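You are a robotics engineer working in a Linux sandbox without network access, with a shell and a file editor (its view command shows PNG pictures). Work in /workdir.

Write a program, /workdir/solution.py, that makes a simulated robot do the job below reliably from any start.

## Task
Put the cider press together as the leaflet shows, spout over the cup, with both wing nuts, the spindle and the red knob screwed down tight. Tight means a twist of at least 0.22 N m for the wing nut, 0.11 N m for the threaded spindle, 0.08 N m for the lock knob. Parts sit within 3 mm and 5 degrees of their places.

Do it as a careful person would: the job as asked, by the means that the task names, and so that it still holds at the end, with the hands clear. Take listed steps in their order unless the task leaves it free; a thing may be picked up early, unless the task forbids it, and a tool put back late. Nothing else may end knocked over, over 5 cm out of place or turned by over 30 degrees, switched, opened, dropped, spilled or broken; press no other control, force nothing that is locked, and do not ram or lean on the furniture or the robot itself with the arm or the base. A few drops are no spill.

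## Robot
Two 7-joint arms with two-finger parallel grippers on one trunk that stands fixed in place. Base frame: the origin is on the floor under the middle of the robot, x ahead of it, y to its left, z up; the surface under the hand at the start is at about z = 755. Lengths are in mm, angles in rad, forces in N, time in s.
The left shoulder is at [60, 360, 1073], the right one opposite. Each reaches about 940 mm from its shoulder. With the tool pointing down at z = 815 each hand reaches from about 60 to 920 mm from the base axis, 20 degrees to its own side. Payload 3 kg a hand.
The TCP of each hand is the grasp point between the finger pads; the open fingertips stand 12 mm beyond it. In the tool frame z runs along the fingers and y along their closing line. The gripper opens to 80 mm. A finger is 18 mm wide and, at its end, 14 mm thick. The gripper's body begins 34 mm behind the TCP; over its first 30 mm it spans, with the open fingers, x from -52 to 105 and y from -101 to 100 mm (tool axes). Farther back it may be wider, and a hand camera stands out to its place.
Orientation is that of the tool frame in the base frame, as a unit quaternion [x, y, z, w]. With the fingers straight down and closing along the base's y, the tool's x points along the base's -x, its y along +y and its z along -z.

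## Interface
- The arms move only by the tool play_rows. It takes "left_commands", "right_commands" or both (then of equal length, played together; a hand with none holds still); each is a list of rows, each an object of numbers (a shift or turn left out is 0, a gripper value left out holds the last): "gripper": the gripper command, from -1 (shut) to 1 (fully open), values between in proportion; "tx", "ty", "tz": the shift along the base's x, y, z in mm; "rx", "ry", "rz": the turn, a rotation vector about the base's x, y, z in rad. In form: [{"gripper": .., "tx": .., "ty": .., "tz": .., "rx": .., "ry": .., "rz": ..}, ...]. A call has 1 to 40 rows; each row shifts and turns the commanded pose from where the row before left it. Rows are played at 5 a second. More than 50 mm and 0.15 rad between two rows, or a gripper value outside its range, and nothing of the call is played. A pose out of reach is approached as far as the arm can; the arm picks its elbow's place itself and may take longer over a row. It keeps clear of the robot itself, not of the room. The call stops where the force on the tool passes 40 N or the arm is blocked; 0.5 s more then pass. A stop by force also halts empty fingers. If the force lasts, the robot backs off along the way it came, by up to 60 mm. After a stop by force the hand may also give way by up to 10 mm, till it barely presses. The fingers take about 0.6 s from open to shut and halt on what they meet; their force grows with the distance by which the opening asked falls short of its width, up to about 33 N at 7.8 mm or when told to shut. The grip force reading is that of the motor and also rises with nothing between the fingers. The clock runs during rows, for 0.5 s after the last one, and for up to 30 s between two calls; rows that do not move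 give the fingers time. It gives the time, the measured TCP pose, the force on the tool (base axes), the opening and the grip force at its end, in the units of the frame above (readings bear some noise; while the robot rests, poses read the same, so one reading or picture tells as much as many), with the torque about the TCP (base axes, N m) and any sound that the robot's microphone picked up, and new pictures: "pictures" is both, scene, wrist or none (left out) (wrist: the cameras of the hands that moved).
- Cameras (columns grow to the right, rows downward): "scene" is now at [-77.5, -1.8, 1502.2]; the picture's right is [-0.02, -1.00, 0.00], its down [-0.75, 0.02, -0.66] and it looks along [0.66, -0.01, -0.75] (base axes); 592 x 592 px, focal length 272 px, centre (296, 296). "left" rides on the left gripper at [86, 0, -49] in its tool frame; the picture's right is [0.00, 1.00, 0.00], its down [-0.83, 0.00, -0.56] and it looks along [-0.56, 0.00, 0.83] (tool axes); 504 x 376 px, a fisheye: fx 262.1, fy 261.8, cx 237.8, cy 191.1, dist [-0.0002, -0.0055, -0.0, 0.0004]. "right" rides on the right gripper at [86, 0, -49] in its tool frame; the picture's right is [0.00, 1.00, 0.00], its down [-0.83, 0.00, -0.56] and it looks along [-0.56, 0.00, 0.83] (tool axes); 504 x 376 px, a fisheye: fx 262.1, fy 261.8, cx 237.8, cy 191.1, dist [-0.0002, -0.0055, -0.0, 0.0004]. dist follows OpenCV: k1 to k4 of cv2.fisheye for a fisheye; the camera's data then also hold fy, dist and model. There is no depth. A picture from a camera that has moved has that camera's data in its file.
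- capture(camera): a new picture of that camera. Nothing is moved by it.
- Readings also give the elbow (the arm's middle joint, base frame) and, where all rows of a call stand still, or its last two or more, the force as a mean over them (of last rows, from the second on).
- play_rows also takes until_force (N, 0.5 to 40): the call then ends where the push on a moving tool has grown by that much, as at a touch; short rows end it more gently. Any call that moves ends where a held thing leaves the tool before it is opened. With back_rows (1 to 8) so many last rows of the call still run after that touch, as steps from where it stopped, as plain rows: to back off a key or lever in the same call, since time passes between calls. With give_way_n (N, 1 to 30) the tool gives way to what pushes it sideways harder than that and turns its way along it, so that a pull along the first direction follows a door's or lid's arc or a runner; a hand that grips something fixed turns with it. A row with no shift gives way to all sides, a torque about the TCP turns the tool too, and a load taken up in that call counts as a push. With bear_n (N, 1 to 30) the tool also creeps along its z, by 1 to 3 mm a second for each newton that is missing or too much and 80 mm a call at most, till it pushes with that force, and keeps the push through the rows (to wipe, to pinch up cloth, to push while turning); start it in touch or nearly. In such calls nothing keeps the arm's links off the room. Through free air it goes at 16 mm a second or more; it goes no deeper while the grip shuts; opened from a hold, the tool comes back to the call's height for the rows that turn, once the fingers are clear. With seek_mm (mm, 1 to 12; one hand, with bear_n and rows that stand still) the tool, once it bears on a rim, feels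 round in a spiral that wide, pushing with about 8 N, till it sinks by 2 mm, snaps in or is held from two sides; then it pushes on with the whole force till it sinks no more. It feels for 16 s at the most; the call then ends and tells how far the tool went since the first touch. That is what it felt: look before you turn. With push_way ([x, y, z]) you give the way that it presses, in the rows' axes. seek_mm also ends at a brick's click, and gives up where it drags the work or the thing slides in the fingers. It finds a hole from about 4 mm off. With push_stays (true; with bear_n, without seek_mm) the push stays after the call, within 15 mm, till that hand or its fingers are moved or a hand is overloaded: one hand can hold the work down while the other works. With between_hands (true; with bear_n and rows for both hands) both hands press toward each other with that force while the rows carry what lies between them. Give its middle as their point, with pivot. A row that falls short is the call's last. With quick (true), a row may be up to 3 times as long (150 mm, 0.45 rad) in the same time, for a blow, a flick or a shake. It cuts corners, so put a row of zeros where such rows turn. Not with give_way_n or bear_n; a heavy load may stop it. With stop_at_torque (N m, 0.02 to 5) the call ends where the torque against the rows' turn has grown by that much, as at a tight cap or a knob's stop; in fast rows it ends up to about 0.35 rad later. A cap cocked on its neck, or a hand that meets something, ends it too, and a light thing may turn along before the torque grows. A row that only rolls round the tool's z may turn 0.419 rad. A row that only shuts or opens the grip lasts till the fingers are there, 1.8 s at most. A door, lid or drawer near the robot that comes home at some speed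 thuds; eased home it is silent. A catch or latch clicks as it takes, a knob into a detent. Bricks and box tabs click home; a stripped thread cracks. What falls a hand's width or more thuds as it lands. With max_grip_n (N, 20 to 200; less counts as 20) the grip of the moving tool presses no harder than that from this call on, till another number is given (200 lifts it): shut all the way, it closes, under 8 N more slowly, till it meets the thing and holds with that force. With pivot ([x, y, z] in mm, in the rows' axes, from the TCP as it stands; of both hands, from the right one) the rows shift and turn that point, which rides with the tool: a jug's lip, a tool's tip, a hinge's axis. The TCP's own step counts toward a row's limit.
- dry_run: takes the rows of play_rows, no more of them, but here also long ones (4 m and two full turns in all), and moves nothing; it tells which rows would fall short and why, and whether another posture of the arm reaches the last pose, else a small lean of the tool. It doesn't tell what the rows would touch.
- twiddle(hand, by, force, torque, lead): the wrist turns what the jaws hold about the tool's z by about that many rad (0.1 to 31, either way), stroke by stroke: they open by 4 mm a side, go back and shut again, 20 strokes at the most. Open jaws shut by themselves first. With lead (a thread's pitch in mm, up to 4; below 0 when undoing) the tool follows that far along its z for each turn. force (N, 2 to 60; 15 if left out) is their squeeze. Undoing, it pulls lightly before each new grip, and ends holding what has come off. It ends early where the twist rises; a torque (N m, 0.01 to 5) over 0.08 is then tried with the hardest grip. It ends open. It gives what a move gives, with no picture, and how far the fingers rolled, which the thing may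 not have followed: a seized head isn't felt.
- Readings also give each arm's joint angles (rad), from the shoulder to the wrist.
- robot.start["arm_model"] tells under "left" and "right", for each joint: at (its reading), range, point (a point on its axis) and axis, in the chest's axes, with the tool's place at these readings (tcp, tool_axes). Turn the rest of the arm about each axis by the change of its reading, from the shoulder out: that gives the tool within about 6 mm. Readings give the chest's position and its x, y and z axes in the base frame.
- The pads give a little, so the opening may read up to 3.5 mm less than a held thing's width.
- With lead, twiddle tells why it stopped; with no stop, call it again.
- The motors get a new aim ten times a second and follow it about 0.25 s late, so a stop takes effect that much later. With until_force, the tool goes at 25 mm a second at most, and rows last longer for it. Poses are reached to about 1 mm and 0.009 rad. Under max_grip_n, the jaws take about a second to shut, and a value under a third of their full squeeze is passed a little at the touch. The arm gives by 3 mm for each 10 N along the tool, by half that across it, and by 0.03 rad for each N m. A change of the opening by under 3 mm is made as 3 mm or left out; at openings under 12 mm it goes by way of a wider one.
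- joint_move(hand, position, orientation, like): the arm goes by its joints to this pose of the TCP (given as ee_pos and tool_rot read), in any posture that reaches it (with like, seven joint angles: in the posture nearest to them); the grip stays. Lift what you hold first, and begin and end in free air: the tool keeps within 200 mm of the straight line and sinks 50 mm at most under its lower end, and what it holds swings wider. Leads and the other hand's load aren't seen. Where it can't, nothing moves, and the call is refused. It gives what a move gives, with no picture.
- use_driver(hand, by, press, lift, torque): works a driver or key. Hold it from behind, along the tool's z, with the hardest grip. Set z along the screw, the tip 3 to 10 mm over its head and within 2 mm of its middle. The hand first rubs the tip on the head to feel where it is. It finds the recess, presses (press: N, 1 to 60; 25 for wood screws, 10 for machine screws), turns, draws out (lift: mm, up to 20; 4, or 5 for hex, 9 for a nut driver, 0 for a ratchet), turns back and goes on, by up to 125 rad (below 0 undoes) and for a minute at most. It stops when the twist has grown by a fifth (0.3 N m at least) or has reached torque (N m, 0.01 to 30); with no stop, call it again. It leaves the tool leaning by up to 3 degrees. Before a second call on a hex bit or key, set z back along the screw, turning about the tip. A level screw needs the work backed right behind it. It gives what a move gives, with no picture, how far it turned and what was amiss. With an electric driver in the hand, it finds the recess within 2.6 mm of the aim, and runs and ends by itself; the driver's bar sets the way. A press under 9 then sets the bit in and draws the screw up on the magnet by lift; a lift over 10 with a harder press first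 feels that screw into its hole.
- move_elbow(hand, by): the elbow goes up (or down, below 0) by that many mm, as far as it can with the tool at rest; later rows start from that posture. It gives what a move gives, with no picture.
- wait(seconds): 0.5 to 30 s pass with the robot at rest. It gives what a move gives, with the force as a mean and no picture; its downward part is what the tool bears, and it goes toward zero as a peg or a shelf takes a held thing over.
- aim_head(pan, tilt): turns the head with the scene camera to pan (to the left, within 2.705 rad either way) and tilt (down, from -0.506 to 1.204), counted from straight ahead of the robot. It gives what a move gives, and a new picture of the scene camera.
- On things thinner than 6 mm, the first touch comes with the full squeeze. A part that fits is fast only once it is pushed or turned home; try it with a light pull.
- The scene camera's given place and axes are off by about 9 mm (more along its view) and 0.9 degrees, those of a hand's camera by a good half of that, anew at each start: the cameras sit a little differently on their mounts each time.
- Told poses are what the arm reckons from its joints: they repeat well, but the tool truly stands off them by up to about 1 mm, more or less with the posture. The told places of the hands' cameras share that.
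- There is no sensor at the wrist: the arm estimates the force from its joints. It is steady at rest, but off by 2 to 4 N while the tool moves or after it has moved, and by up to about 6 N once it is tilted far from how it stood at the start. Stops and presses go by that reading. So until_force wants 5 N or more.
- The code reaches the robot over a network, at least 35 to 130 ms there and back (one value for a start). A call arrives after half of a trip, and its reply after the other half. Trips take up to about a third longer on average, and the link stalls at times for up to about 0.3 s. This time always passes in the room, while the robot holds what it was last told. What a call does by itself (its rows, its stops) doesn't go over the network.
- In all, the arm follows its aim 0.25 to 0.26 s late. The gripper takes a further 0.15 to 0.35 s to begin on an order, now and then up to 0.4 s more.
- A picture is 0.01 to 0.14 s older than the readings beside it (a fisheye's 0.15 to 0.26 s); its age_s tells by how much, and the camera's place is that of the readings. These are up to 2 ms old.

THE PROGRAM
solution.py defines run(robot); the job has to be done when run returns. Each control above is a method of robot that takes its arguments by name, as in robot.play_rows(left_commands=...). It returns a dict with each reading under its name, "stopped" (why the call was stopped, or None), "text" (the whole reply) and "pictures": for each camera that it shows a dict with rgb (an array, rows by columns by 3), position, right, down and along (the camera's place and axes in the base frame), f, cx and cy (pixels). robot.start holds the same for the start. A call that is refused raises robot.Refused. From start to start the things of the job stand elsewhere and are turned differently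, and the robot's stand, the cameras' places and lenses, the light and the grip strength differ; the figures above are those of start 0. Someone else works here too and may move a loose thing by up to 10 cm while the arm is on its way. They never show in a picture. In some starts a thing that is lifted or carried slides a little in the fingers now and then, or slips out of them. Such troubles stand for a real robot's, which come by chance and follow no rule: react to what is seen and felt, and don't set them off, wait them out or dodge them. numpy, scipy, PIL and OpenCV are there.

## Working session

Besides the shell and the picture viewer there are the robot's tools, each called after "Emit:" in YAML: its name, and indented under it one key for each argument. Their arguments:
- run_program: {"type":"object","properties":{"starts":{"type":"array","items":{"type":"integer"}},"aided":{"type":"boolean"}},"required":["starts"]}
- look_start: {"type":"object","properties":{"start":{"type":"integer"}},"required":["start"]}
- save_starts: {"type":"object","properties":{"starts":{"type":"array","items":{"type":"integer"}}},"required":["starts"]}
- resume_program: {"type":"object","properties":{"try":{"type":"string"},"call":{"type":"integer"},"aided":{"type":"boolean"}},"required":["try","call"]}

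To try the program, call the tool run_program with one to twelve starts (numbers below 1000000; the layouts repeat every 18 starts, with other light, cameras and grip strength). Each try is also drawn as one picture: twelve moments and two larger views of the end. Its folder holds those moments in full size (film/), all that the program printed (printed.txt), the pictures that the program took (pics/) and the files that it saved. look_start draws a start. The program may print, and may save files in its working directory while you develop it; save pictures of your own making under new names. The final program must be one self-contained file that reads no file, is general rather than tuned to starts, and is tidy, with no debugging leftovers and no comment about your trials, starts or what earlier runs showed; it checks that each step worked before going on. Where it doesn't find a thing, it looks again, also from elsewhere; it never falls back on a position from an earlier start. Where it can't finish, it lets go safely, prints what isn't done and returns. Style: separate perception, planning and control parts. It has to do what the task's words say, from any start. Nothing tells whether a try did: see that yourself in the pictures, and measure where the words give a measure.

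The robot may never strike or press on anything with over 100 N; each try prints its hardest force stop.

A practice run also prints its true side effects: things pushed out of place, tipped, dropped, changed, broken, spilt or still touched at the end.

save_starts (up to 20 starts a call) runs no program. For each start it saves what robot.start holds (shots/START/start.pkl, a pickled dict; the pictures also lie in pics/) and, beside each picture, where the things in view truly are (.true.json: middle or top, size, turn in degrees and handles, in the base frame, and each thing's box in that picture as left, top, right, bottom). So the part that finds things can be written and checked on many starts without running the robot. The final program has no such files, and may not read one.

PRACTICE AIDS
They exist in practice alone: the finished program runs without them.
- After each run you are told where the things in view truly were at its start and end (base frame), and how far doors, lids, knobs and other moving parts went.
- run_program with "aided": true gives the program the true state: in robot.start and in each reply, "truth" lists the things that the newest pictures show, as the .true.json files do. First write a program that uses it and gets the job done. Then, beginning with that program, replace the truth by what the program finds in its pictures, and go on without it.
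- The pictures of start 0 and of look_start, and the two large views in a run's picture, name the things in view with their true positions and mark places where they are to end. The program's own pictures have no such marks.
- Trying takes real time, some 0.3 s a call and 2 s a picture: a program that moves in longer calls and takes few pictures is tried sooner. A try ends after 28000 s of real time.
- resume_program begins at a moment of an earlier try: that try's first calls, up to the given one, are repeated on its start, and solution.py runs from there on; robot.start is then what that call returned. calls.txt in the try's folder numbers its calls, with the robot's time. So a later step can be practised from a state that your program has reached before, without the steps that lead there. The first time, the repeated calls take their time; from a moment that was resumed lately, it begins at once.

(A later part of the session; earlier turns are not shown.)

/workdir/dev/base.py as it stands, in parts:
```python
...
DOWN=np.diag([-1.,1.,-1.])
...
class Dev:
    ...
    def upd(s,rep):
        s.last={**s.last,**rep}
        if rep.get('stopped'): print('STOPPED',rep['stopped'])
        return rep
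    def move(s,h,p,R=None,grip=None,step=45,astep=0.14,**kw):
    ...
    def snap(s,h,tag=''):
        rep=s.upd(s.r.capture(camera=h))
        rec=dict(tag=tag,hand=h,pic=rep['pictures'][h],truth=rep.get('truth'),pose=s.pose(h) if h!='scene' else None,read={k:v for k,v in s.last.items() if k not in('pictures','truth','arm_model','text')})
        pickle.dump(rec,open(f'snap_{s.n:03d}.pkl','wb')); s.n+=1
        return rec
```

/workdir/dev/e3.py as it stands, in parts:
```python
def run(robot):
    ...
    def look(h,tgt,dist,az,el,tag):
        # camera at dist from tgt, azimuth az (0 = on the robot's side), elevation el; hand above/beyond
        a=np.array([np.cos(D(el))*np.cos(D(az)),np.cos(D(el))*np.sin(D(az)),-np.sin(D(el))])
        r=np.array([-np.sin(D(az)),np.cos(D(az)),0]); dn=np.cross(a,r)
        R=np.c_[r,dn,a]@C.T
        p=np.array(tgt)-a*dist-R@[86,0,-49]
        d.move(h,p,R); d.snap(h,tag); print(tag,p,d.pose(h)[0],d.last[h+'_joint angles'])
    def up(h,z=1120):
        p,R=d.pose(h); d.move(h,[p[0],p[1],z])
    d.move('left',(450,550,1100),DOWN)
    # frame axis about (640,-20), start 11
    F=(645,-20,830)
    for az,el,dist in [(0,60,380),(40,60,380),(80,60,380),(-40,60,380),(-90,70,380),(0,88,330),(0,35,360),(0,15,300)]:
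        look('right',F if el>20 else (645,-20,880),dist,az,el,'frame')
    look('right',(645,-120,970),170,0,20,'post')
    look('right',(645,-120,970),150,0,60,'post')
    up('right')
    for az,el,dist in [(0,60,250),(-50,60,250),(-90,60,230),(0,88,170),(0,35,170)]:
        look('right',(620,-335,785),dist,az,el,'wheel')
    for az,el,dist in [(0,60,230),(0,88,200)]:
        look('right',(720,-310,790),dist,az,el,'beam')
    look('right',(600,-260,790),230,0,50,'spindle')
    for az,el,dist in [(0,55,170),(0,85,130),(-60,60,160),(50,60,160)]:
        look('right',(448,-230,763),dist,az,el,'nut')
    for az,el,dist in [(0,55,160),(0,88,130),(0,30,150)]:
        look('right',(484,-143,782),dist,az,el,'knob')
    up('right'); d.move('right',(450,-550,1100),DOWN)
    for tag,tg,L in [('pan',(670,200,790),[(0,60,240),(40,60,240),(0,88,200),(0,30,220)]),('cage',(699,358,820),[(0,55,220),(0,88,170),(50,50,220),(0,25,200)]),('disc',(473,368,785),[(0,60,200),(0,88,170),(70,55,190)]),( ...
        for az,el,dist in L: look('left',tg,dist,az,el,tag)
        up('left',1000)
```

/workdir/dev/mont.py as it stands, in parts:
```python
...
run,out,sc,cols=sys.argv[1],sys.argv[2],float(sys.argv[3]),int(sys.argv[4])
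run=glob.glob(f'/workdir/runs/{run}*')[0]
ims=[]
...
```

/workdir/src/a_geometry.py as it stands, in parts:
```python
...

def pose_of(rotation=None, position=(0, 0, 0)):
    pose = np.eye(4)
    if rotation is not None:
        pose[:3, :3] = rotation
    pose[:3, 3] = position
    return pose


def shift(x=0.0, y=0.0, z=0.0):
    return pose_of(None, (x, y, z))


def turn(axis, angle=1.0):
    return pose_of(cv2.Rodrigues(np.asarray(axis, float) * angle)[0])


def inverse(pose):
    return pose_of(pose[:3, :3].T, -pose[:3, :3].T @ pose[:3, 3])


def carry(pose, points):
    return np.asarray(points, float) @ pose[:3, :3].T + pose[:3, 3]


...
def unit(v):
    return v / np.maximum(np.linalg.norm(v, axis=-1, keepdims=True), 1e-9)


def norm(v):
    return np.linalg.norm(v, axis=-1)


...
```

View /workdir/tmp/a.png

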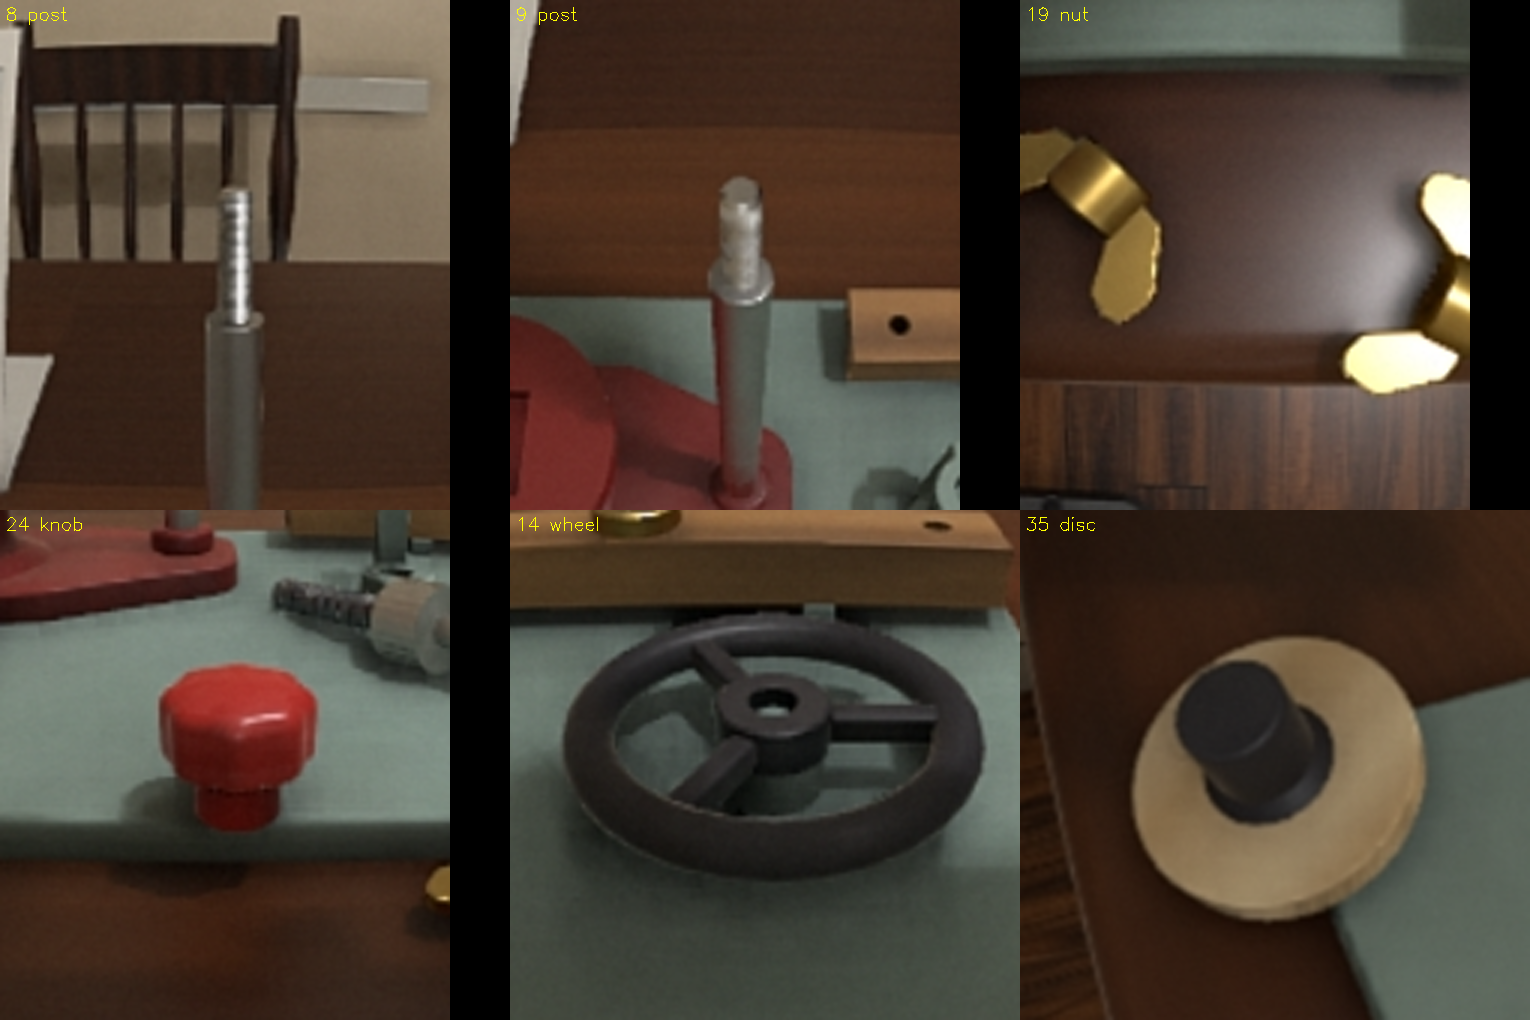

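View /workdir/tmp/b.png

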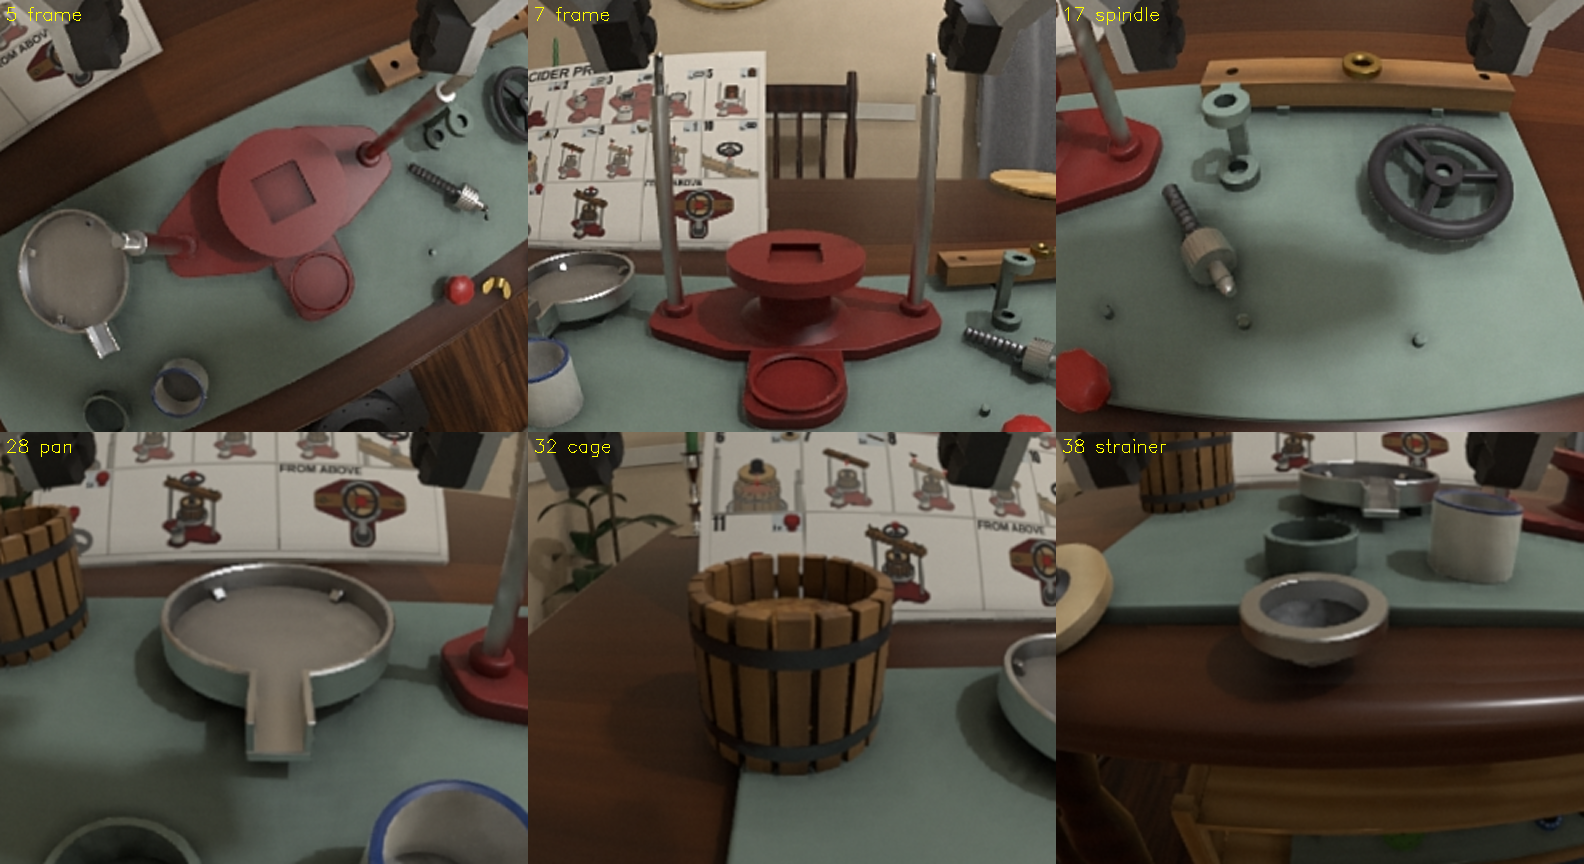

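```bash
cd /workdir; cat > src/c_fit.py <<'E'


# ======================================================================================
# Perception: pictures, and fitting a model's edges to them
# ======================================================================================

class Mount:
    """How a camera truly sits relative to its told place."""

    def __init__(self):
        self.error = np.eye(4)


class Picture:
    """A camera picture with its geometry. `blockers` are (shape, pose) pairs that ride on the hand."""

    def __init__(self, data, mount, blockers=()):
        self.rgb = np.ascontiguousarray(data["rgb"])
        self.smooth = cv2.GaussianBlur(self.rgb.astype(np.float32), (0, 0), 0.6)
        axes = Rotation.from_matrix(np.c_[data["right"], data["down"], data["along"]]).as_matrix()
        self.told = pose_of(axes, data["position"])
        self.mount, self.blockers = mount, list(blockers)
        self.focal = np.array([data["f"], data.get("fy", data["f"])], float)
        self.centre = np.array([data["cx"], data["cy"]], float) - 0.5
        self.bend = np.asarray(data["dist"], float) if data.get("model") == "fisheye" else None
        self.size = np.array(self.rgb.shape[1::-1])

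    @property
    def pose(self):
        return self.told @ self.mount.error

    @property
    def eye(self):
        return self.pose[:3, 3]

    def image_of(self, local):
        """Pixels of points that are given in the camera's own frame."""
        if self.bend is None:
            return self.centre + self.focal * local[..., :2] / np.maximum(local[..., 2:], 1.0)
        off_axis = np.maximum(norm(local[..., :2]), 1e-9)
        a = np.arctan2(off_axis, local[..., 2])
        k, s = self.bend, np.minimum(a * a, 2.0)
        a = a * (1 + s * (k[0] + s * (k[1] + s * (k[2] + s * k[3]))))
        return self.centre + self.focal * local[..., :2] * (a / off_axis)[..., None]

    def project(self, points):
        return self.image_of(carry(inverse(self.pose), points))

    def inside(self, pixels, margin=4):
        within = ((pixels > margin) & (pixels < self.size - 1 - margin)).all(-1)
        if self.bend is not None:
            within &= norm(pixels - self.centre) < self.focal[0] - margin
        return within

    def sample(self, pixels, image=None):
        """Values of the picture, or of an image derived from it, at an (n, m, 2) array of pixels."""
        pixels = np.asarray(pixels, np.float32)
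        return cv2.remap(self.smooth if image is None else image, pixels[..., 0], pixels[..., 1],
                         cv2.INTER_LINEAR, borderMode=cv2.BORDER_REPLICATE)


def hidden(points, eye, bodies, slack=0.8):
    """Which points cannot be seen from the eye because one of the (shape, pose) bodies is in the way."""
    result = np.zeros(len(points), bool)
    rays = points - eye
    lengths = norm(rays)
    rays = rays / lengths[:, None]
    for shape, pose in bodies:
        to_middle = carry(pose, shape.middle) - eye
        near = np.flatnonzero(~result & (norm(np.cross(rays, to_middle)) < shape.radius))
        if not len(near):
            continue
        corners = shape.corners - carry(inverse(pose), eye)
        height = (shape.normals * corners[:, 0]).sum(1)
        corners, normals, height = corners[height < 0], shape.normals[height < 0], height[height < 0]
        local = (rays[near] @ pose[:3, :3]).astype(np.float32)
        hit = np.ones((len(near), len(corners)), bool)
        for k in range(3):
            hit &= local @ np.cross(corners[:, k], corners[:, k - 1]).T.astype(np.float32) >= 0
        i, j = np.nonzero(hit)
        depth = height[j] / np.minimum((local[i] * normals[j]).sum(1), -1e-9)
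        result[near[i[depth < lengths[near[i]] - slack]]] = True
    return result


def visible_edges(shape, pose, picture, others=(), spacing=2.5, most=400):
    """Points on the shape's visible edges, their directions, and which belong to its outline."""
    eye = carry(inverse(pose), picture.eye)
    facing = ((eye - shape.corners[:, 0]) * shape.normals).sum(1)[shape.edge_faces] > 0
    outline = facing[:, 0] != facing[:, 1]
    chosen = outline | (shape.creases & facing[:, 0])
    edges, outline = shape.edges[chosen], outline[chosen]
    spans = edges[:, 1] - edges[:, 0]
    sight = edges.mean(1) - eye
    lengths = norm(np.cross(spans, unit(sight))) / norm(sight) * picture.focal[0]
    ends = np.cumsum(lengths)
    marks = np.arange(0.5, ends[-1] - 0.01, max(spacing, ends[-1] / (2 * most)))
    k = np.searchsorted(ends, marks)
    points = edges[k, 1] - spans[k] * ((ends[k] - marks) / lengths[k])[:, None]
    placed = carry(pose, points)
    keep = np.flatnonzero(picture.inside(picture.project(placed)))
    out = unit(shape.normals[shape.edge_faces[chosen][k[keep]]].sum(1)) @ pose[:3, :3].T
    keep = keep[~hidden(placed[keep] + 0.15 * out, picture.eye, [(shape, pose), *picture.blockers, *others])]
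    return points[keep], unit(spans[k[keep]]), outline[k[keep]]


def edge_normals(picture, pose, points, directions):
    pixels = picture.project(carry(pose, points))
    along = unit(picture.project(carry(pose, points + 0.2 * directions)) - pixels)
    return pixels, along[:, ::-1] * (1, -1)


def nearest_edges(picture, pixels, normals, reach):
    """Offset along each normal to the picture's most likely edge there, and how clear it is (0 to 1)."""
    offsets = np.arange(-np.ceil(reach) - 1, np.ceil(reach) + 1.01, 0.5)
    line = pixels[:, None] + offsets[:, None] * normals[:, None]
    aside = 1.2 * normals[:, None, ::-1] * (1, -1)
    left, middle, right = (picture.sample(line + k * aside) for k in (-1, 0, 1))
    level = (left + middle + right) / 3
    slope = norm(level[:, 2:] - level[:, :-2])
    drift = norm(right - left)[:, 1:-1] / 2.4
    contrast = np.maximum(slope - drift, 0) / (3.0 + 0.04 * level[:, 1:-1].mean(-1))
    before, peak, after = slope[:, :-2], slope[:, 1:-1], slope[:, 2:]
    place = offsets[2:-2] + 0.25 * (before - after) / np.minimum(before - 2 * peak + after, -1e-6)
    contrast = contrast[:, 1:-1] * ((peak >= before) & (peak > after))
    best = np.argmax(np.sqrt(contrast) * np.exp(-0.5 * np.minimum(place / (0.6 * reach), 9) ** 2), axis=1)
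    rows = np.arange(len(pixels))
    contrast = contrast[rows, best]
    return np.clip(place[rows, best], -reach, reach), contrast ** 2 / (1 + contrast ** 2)


def twist(step):
    return pose_of(cv2.Rodrigues(np.asarray(step[3:], float))[0], step[:3])


def untwist(pose):
    return np.r_[pose[:3, 3], Rotation.from_matrix(pose[:3, :3]).as_rotvec()]


@dataclass
class Guess:
    """A shape's pose, and how far it may be off: along and about the axes of `basis`."""
    shape: Shape
    pose: np.ndarray
    spread: tuple
    basis: np.ndarray = None
    only_in: Picture = None

    def __post_init__(self):
        if self.basis is None:
            self.basis = shift(*carry(self.pose, self.shape.middle))
        self.first = self.pose


def edge_equations(guess, picture, points, directions, reach):
    """Residuals of the edge points, their weights, and their slopes by the guess's and the camera's twist."""
    pixels, normals = edge_normals(picture, guess.pose, points, directions)
    offset, clear = nearest_edges(picture, pixels, normals, reach)
    placed = carry(guess.pose, points)
    local = carry(inverse(picture.pose), placed)
    slope = np.stack([((picture.image_of(local + 0.01 * e) - pixels) * normals).sum(1) for e in np.eye(3)], 1) * 100
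    in_basis = slope @ picture.pose[:3, :3].T @ guess.basis[:3, :3]
    by_guess = np.c_[in_basis, np.cross(carry(inverse(guess.basis), placed), in_basis)]
    by_camera = -np.c_[slope, np.cross(local, slope)]
    weight = clear / (1 + (offset / (0.3 + 0.25 * reach)) ** 2) / (0.5 + 0.25 * reach) ** 2
    return offset, weight, by_guess, by_camera


def fit(guesses, pictures, reaches=(6, 4, 2.5, 1.5), others=(), mount=None, most=400):
    """Moves the guesses, and the camera's mount if one is given, till their edges lie on the pictures'."""
    count = 6 * (len(guesses) + 1)
    spread = np.concatenate([g.spread for g in guesses] + [MOUNT_SPREAD])
    firmness = 1 / np.maximum(spread, 1e-5) ** 2
    for reach in reaches:
        sights = []
        for picture in pictures:
            present = [g for g in guesses if g.only_in in (None, picture)]
            for i, guess in enumerate(guesses):
                if any(guess is g for g in present):
                    rest = [(g.shape, g.pose) for g in present if g is not guess] + list(others)
                    points, directions, _ = visible_edges(guess.shape, guess.pose, picture, rest, most=most)
                    if len(points) > 3:
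                        sights.append((i, picture, points, directions))
        for _ in range(4):
            drift = [untwist(inverse(g.basis) @ g.pose @ inverse(g.first) @ g.basis) for g in guesses]
            drift = np.concatenate(drift + [untwist(mount.error) if mount else np.zeros(6)])
            matrix, side = np.diag(firmness), -firmness * drift
            for i, picture, points, directions in sights:
                offset, weight, by_guess, by_camera = edge_equations(guesses[i], picture, points, directions, reach)
                slopes = np.c_[by_guess, by_camera * (picture.mount is mount)]
                index = np.r_[6 * i:6 * i + 6, count - 6:count]
                matrix[np.ix_(index, index)] += slopes.T @ (slopes * weight[:, None])
                side[index] += slopes.T @ (weight * offset)
            steps = np.linalg.solve(matrix, side).reshape(-1, 6) * 1.3
            for guess, step in zip(guesses, steps):
                guess.pose = guess.basis @ twist(step) @ inverse(guess.basis) @ guess.pose
            if mount:
                mount.error = mount.error @ twist(steps[-1])
    return guesses


MOUNT_SPREAD = (3, 3, 4, 0.01, 0.01, 0.01)
E
cat > dev/lib.py <<'E'
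import glob,pickle,sys,time,json,os
for _f in sorted(glob.glob('/workdir/src/*.py')):
    exec(compile(open(_f).read(),_f,'exec'))
np.set_printoptions(precision=2,suppress=True,linewidth=200)
def snaps(run):
    return [pickle.load(open(f,'rb')) for f in sorted(glob.glob(glob.glob(f'/workdir/runs/{run}*')[0]+'/snap_*.pkl'))]
def ortho(pic,plane,w,h,s,grid=10):
    "plane: pose; image x = plane x, image up = plane y"
    xs=(np.arange(int(w*s))+.5)/s-w/2; ys=h/2-(np.arange(int(h*s))+.5)/s
    P=np.stack(list(np.meshgrid(xs,ys))+[np.zeros((len(ys),len(xs)))],-1)
    uv=pic.project(carry(plane,P)).astype(np.float32)
    im=cv2.remap(pic.rgb,uv[...,0],uv[...,1],cv2.INTER_CUBIC)[...,::-1].copy()
    im=(255*(im/255.)**.75).astype(np.uint8)
    if grid:
        for x in np.arange(-(w//2//grid)*grid,w/2,grid):
            for y in np.arange(-(h//2//grid)*grid,h/2,grid):
                cv2.circle(im,(int((x+w/2)*s),int((h/2-y)*s)),1 if (x or y) else 3,(255,255,0),-1)
    return im
def overlay(pic,bodies,sc=3,crop=None,pad=12,size=None,spacing=2.5):
    uvs=[]
    for i,(sh,T) in enumerate(bodies):
        p,d,o=visible_edges(sh,T,pic,[b for j,b in enumerate(bodies) if j!=i],spacing=spacing,most=1500)
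        uvs.append(pic.project(carry(T,p)))
    uv=np.concatenate(uvs) if uvs else np.zeros((0,2))
    x0,y0,x1,y1=0,0,*pic.size
    if crop is not None and len(uvs[crop]):
        x0,y0=np.maximum(uvs[crop].min(0)-pad,0).astype(int); x1,y1=np.minimum(uvs[crop].max(0)+pad,pic.size).astype(int)
    if size: sc=size/max(x1-x0,y1-y0)
    im=cv2.resize(pic.rgb[y0:y1,x0:x1,::-1],None,fx=sc,fy=sc,interpolation=cv2.INTER_CUBIC)
    im=(255*(im/255.)**.75).astype(np.uint8)
    for u in uv:
        q=((u-(x0,y0)+.5)*sc-.5)
        cv2.circle(im,(int(round(q[0])),int(round(q[1]))),1 if sc>2.2 else 0,(0,255,0),-1)
    return im[::-1,::-1].copy() if pic.bend is not None else im
def sheet(ims,cols,name='a.png',labels=None):
    H=max(i.shape[0] for i in ims);W=max(i.shape[1] for i in ims)
    ims=[cv2.copyMakeBorder(i,0,H-i.shape[0],0,W-i.shape[1],0) for i in ims]
    for k,i in enumerate(ims):
        if labels: cv2.putText(i,str(labels[k]),(3,14),0,0.5,(0,255,255),1)
    while len(ims)%cols: ims.append(np.zeros_like(ims[0]))
    cv2.imwrite('/workdir/tmp/'+name,np.vstack([np.hstack(ims[i:i+cols]) for i in range(0,len(ims),cols)]))
E
cat > dev/ba.py <<'E'
exec(open('/workdir/dev/lib.py').read())
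from scipy.optimize import least_squares
S=snaps('006')
sift=cv2.SIFT_create(contrastThreshold=0.015,enable_precise_upscale=True)
out={}
for hand,idx in (('right',range(0,22)),('left',range(25,42))):
    m=Mount(); P=[Picture(S[i]['pic'],m) for i in idx]
    for i,p in list(zip(idx,P))[:4]: print(untwist(inverse(pose_of(S[i]['pose'][1],S[i]['pose'][0]))@p.told).round(3).tolist())
    F=[sift.detectAndCompute(cv2.cvtColor(p.rgb,cv2.COLOR_RGB2GRAY),None) for p in P]
    pairs=[]
    for a in range(len(P)):
        for b in range(a):
            ms=[x for x,y in cv2.BFMatcher().knnMatch(F[a][1],F[b][1],k=2) if x.distance<.7*y.distance]
            ua=np.array([F[a][0][x.queryIdx].pt for x in ms]).reshape(-1,2);ub=np.array([F[b][0][x.trainIdx].pt for x in ms]).reshape(-1,2)
            k=norm(ua-ub)>4
            if k.sum()>8: pairs.append((a,b,ua[k],ub[k]))
    def rays(p,u,x):
        v=(u-p.centre-x[7:9])/(p.focal*(1+x[6])); r=norm(v); th=r+0.0002*r**3+.0055*r**5-.0004*r**9
        return np.c_[v*(np.sin(th)/r)[:,None],np.cos(th)]
    def res(x):
        m.error=twist(x[:6]); o=[]
        for a,b,ua,ub in pairs:
            A,B=P[a].pose,P[b].pose
            ra=rays(P[a],ua,x)@A[:3,:3].T; rb=rays(P[b],ub,x)@B[:3,:3].T; t=unit(A[:3,3]-B[:3,3])
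            e=(np.cross(ra,rb)@t)/np.sqrt(norm(np.cross(ra,t))**2+norm(np.cross(rb,t))**2)
            o.append(e*262)
        return np.concatenate(o)
    for n in (6,9):
        r=least_squares(lambda x:res(np.r_[x,np.zeros(9-n)]),np.zeros(n),loss='cauchy',f_scale=.5,x_scale=[1,1,1,.003,.003,.003,.003,1,1][:n])
        print(hand,len(r.fun),np.median(abs(r.fun)),r.cost,r.x.round(4).tolist())
        if n==6: out[hand]=twist(r.x)
pickle.dump(out,open('/workdir/tmp/mount006.pkl','wb'))
E
python3 dev/ba.py
```

```text
[85.375, -1.109, -49.215, -0.468, -0.465, 1.518]
[85.692, -0.644, -48.966, -0.465, -0.471, 1.52]
[87.018, -0.971, -48.929, -0.466, -0.467, 1.519]
[84.961, -0.32, -48.851, -0.469, -0.467, 1.519]
right 6746 0.7243629101808702 3073.518934155397 [0.8165, -2.688, -6.041, -0.0023, 0.0034, -0.0059]
right 6746 0.7237798886523338 3069.7306992825806 [0.3217, -3.3113, -5.0214, 0.0008, -0.0023, -0.0055, -0.0017, -1.6257, -1.0303]
[85.577, 0.913, -48.81, -0.466, -0.469, 1.518]
[85.32, 0.674, -48.963, -0.468, -0.469, 1.52]
[86.115, 0.696, -49.341, -0.468, -0.469, 1.52]
[85.539, 1.212, -48.969, -0.465, -0.466, 1.519]
left 4721 1.8268307447709675 2729.667397645142 [-7.2514, -8.9561, 10.4343, -0.0038, -0.0027, -0.0119]
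left 4721 1.9314318897208238 2714.8669053608664 [-10.7005, -9.3607, 9.3148, 0.0002, -0.0452, -0.005, 0.0068, -12.5731, -1.1116]
```

```bash
cd /workdir; python3 - <<'E'
s=open('dev/base.py').read()
s=s.replace("        rep=s.upd(s.r.capture(camera=h))","        s.upd(s.r.wait(seconds=0.8))\n        rep=s.upd(s.r.capture(camera=h))")
open('dev/base.py','w').write(s)
s=open('dev/e3.py').read()
s=s.replace("[(0,55,160),(0,88,130),(0,30,150)]","[(0,55,160),(-70,70,160),(0,30,150)]")
s=s.replace("    d.move('left',(450,550,1100),DOWN)\n","""    d.move('left',(450,550,1100),DOWN)
    print(d.pose('left')[0])
    for k in range(4):
        d.upd(robot.wait(seconds=0.5)); print(d.last['time_s'],d.last['left_ee_pos'],d.last['left_tool_rot'],d.last['left_wrist_force'],d.last['left_wrist_torque'])
    print(list(robot.capture(camera='left')))
""")
s=s.replace("; print(tag,p,d.pose(h)[0],d.last[h+'_joint angles'])","")
s=s.replace("look('right',(600,-260,790),230,0,50,'spindle')","look('right',(580,-187,780),150,-60,65,'spindle')")
open('dev/e3.py','w').write(s)
E
cat dev/base.py dev/e3.py > solution.py
```

```text
(no output)
```

Emit:
run_program:
  starts: [11]

```text
start 11: the program ran to its end; ended at 163 s after 140 calls; force stops 0; side effects: none; picture: runs/007_start11/film.png
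truly, at the start (base frame, mm): enamel juice cup middle [530.0, 145.0, 787.0], turned -90.0 degrees; cup strainer middle [456.0, 232.0, 768.0], turned 171.0 degrees; spouted pan middle [662.0, 190.0, 786.0], turned -90.0 degrees; slatted cage middle [699.0, 358.0, 804.0], turned 153.0 degrees; pressing disc middle [473.0, 368.0, 785.0], turned 31.0 degrees; cross beam middle [720.0, -290.0, 790.0], turned -90.0 degrees; hand wheel middle [620.0, -335.0, 785.0], turned -90.0 degrees; wing nut middle [453.0, -199.0, 763.0], turned -133.0 degrees; wing nut middle [438.0, -262.0, 763.0], turned 154.0 degrees; threaded spindle middle [580.0, -187.0, 778.0], turned 101.0 degrees; lock knob middle [484.0, -143.0, 782.0], turned -1.0 degrees; press frame middle [618.0, -20.0, 877.0], turned -90.0 degrees; cider making board middle [615.0, -20.0, 793.0], turned -90.0 degrees
truly, at the end (base frame, mm): enamel juice cup middle [530.0, 145.0, 787.0], turned -90.0 degrees; cup strainer middle [456.0, 232.0, 768.0], turned 171.0 degrees; spouted pan middle [662.0, 190.0, 786.0], turned -90.0 degrees; slatted cage middle [699.0, 358.0, 804.0], turned 153.0 degrees; pressing disc middle [473.0, 368.0, 785.0], turned 31.0 degrees; cross beam middle [720.0, -290.0, 790.0], turned -90.0 degrees; hand wheel middle [620.0, -335.0, 785.0], turned -90.0 degrees; wing nut middle [453.0, -199.0, 763.0], turned -133.0 degrees; wing nut middle [438.0, -262.0, 763.0], turned 154.0 degrees; threaded spindle middle [580.0, -187.0, 778.0], turned 101.0 degrees; lock knob middle [484.0, -143.0, 782.0], turned -1.0 degrees; press frame middle [618.0, -20.0, 877.0], turned -90.0 degrees; cider making board middle [615.0, -20.0, 793.0], turned -90.0 degrees
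[ 449.7  550.6 1100. ]
3.2 [449.9, 550.1, 1099.9] [0.0, 1.0, 0.0, 0.0] [1.8, -2.0, 0.5] [0.33, 0.11, -0.17]
4.2 [449.9, 550.1, 1099.9] [0.0, 1.0, 0.0, 0.0] [1.9, -2.0, 0.4] [0.34, 0.12, -0.16]
5.3 [449.9, 550.1, 1099.9] [0.0, 1.0, 0.0, 0.0] [1.9, -2.0, 0.5] [0.34, 0.11, -0.16]
6.3 [449.9, 550.1, 1099.9] [0.0, 1.0, 0.0, 0.0] [1.8, -2.0, 0.5] [0.34, 0.1, -0.16]
['stopped', 'text', 'taken', 'pictures']
```

```bash
cd /workdir; sed -i "s/006/007/g" dev/ba.py; python3 dev/ba.py
```

```text
[85.161, -0.933, -48.872, -0.469, -0.469, 1.519]
[86.284, -1.262, -48.844, -0.469, -0.467, 1.52]
[86.52, -0.782, -48.612, -0.468, -0.468, 1.52]
[84.255, -0.084, -49.011, -0.467, -0.468, 1.519]
right 6801 0.4526416594878937 3084.5094819219516 [0.6758, -2.5096, -7.0661, -0.002, 0.0024, -0.0056]
right 6801 0.443158336194855 3081.367394326029 [0.526, -2.1188, -7.7487, -0.0047, 0.0012, -0.0054, 0.0012, -0.3721, 0.7985]
[85.703, 0.838, -49.267, -0.467, -0.469, 1.519]
[85.292, 0.694, -48.982, -0.467, -0.468, 1.52]
[85.691, 0.721, -49.021, -0.468, -0.468, 1.517]
[85.898, 0.957, -48.695, -0.469, -0.468, 1.518]
left 4679 0.7714728963483355 2365.8946204757294 [-4.3337, -1.8084, 6.7003, 0.007, 0.001, -0.0093]
left 4679 0.7508990280267576 2365.238182056216 [-4.3938, -1.8961, 6.0363, 0.0064, -0.0005, -0.0091, 0.0018, -0.3792, 0.0131]
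```

```bash
cd /workdir; python3 - <<'E'
s=open('dev/ba.py').read()
s=s.replace("    for n in (6,9):","""    told=[p.told for p in P]
    M=[untwist(inverse(pose_of(S[i]['pose'][1],S[i]['pose'][0]))@p.told) for i,p in zip(idx,P)]
    print('mean mount',np.mean(M,0).round(4).tolist(),np.std(M,0).round(4).tolist())
    for mode in ('cam','tool','toolpos'):
      for i,p,t in zip(idx,P,told):
        T=pose_of(S[i]['pose'][1],S[i]['pose'][0])@twist(np.mean(M,0))
        p.told={'cam':t,'tool':T,'toolpos':pose_of(t[:3,:3],T[:3,3])}[mode]
      for n in (6,):""").replace("print(hand,len(r.fun),np.median(abs(r.fun))","print(hand,mode,(abs(r.fun)<.15).sum(),(abs(r.fun)<.3).sum(),(abs(r.fun)<1.5).sum()").replace("if n==6:","if mode=='cam':")
s=s.replace("    for i,p in list(zip(idx,P))[:4]","    if 0:\n      for i,p in list(zip(idx,P))[:4]")
open('dev/ba.py','w').write(s)
E
python3 dev/ba.py; python3 - <<'E'
import pickle
r=pickle.load(open('/workdir/runs/007_start11/snap_003.pkl','rb'));print(r['read']['taken'])
E
```

```text
mean mount [85.3138, -0.603, -48.9163, -0.4674, -0.468, 1.519] [0.5165, 0.5707, 0.2763, 0.0011, 0.0008, 0.0007]
right cam 1984 2952 3994 3084.5094819219516 [0.6758, -2.5096, -7.0661, -0.002, 0.0024, -0.0056]
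right tool 1499 2627 4000 3116.434069582861 [1.6072, -3.2008, -7.7578, -0.003, 0.0021, -0.0041]
right toolpos 1960 2921 3996 3084.8628856780615 [1.3261, -2.9414, -7.736, -0.0018, 0.0028, -0.0058]
mean mount [85.626, 0.7851, -49.0927, -0.4675, -0.4679, 1.5187] [0.3381, 0.2447, 0.2159, 0.0007, 0.0011, 0.0007]
left cam 1204 1881 2488 2365.8946204757294 [-4.3337, -1.8084, 6.7003, 0.007, 0.001, -0.0093]
left tool 1058 1778 2486 2377.0467571023028 [-5.2043, -1.991, 6.4663, 0.0092, 0.0041, -0.0094]
left toolpos 1225 1870 2485 2366.3963938201377 [-5.0844, -2.1901, 6.3448, 0.0062, 0.0013, -0.0092]
```

```bash
cd /workdir; cat > dev/d7.py <<'E'
exec(open('/workdir/dev/lib.py').read())
S=snaps('007'); MM={h:Mount() for h in('left','right')}
for h,e in pickle.load(open('/workdir/tmp/mount007.pkl','rb')).items(): MM[h].error=e
P=[Picture(s['pic'],MM[s['hand']]) for s in S]
def top(x,y,z,yaw=-90): return shift(x,y,z)@turn(Z,yaw*DEG)
def front(x,y,z): return pose_of(np.c_[-Y,Z,-X],(x,y,z))
E
python3 - <<'E'
exec(open('/workdir/dev/d7.py').read())
sheet([ortho(P[5],top(646,-20,779),260,250,2.6),ortho(P[7],front(646,-20,867),260,250,2.6)],2)
sheet([ortho(P[17],top(580,-187,779,101+90),110,60,6),ortho(P[19],top(453,-199,763.5,-133),55,30,12,5),ortho(P[24],front(484,-143,782),55,40,9,5),ortho(P[8],front(646,-120,967),60,60,6,5)],2,'b.png')
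E
```

```text
(no output)
```

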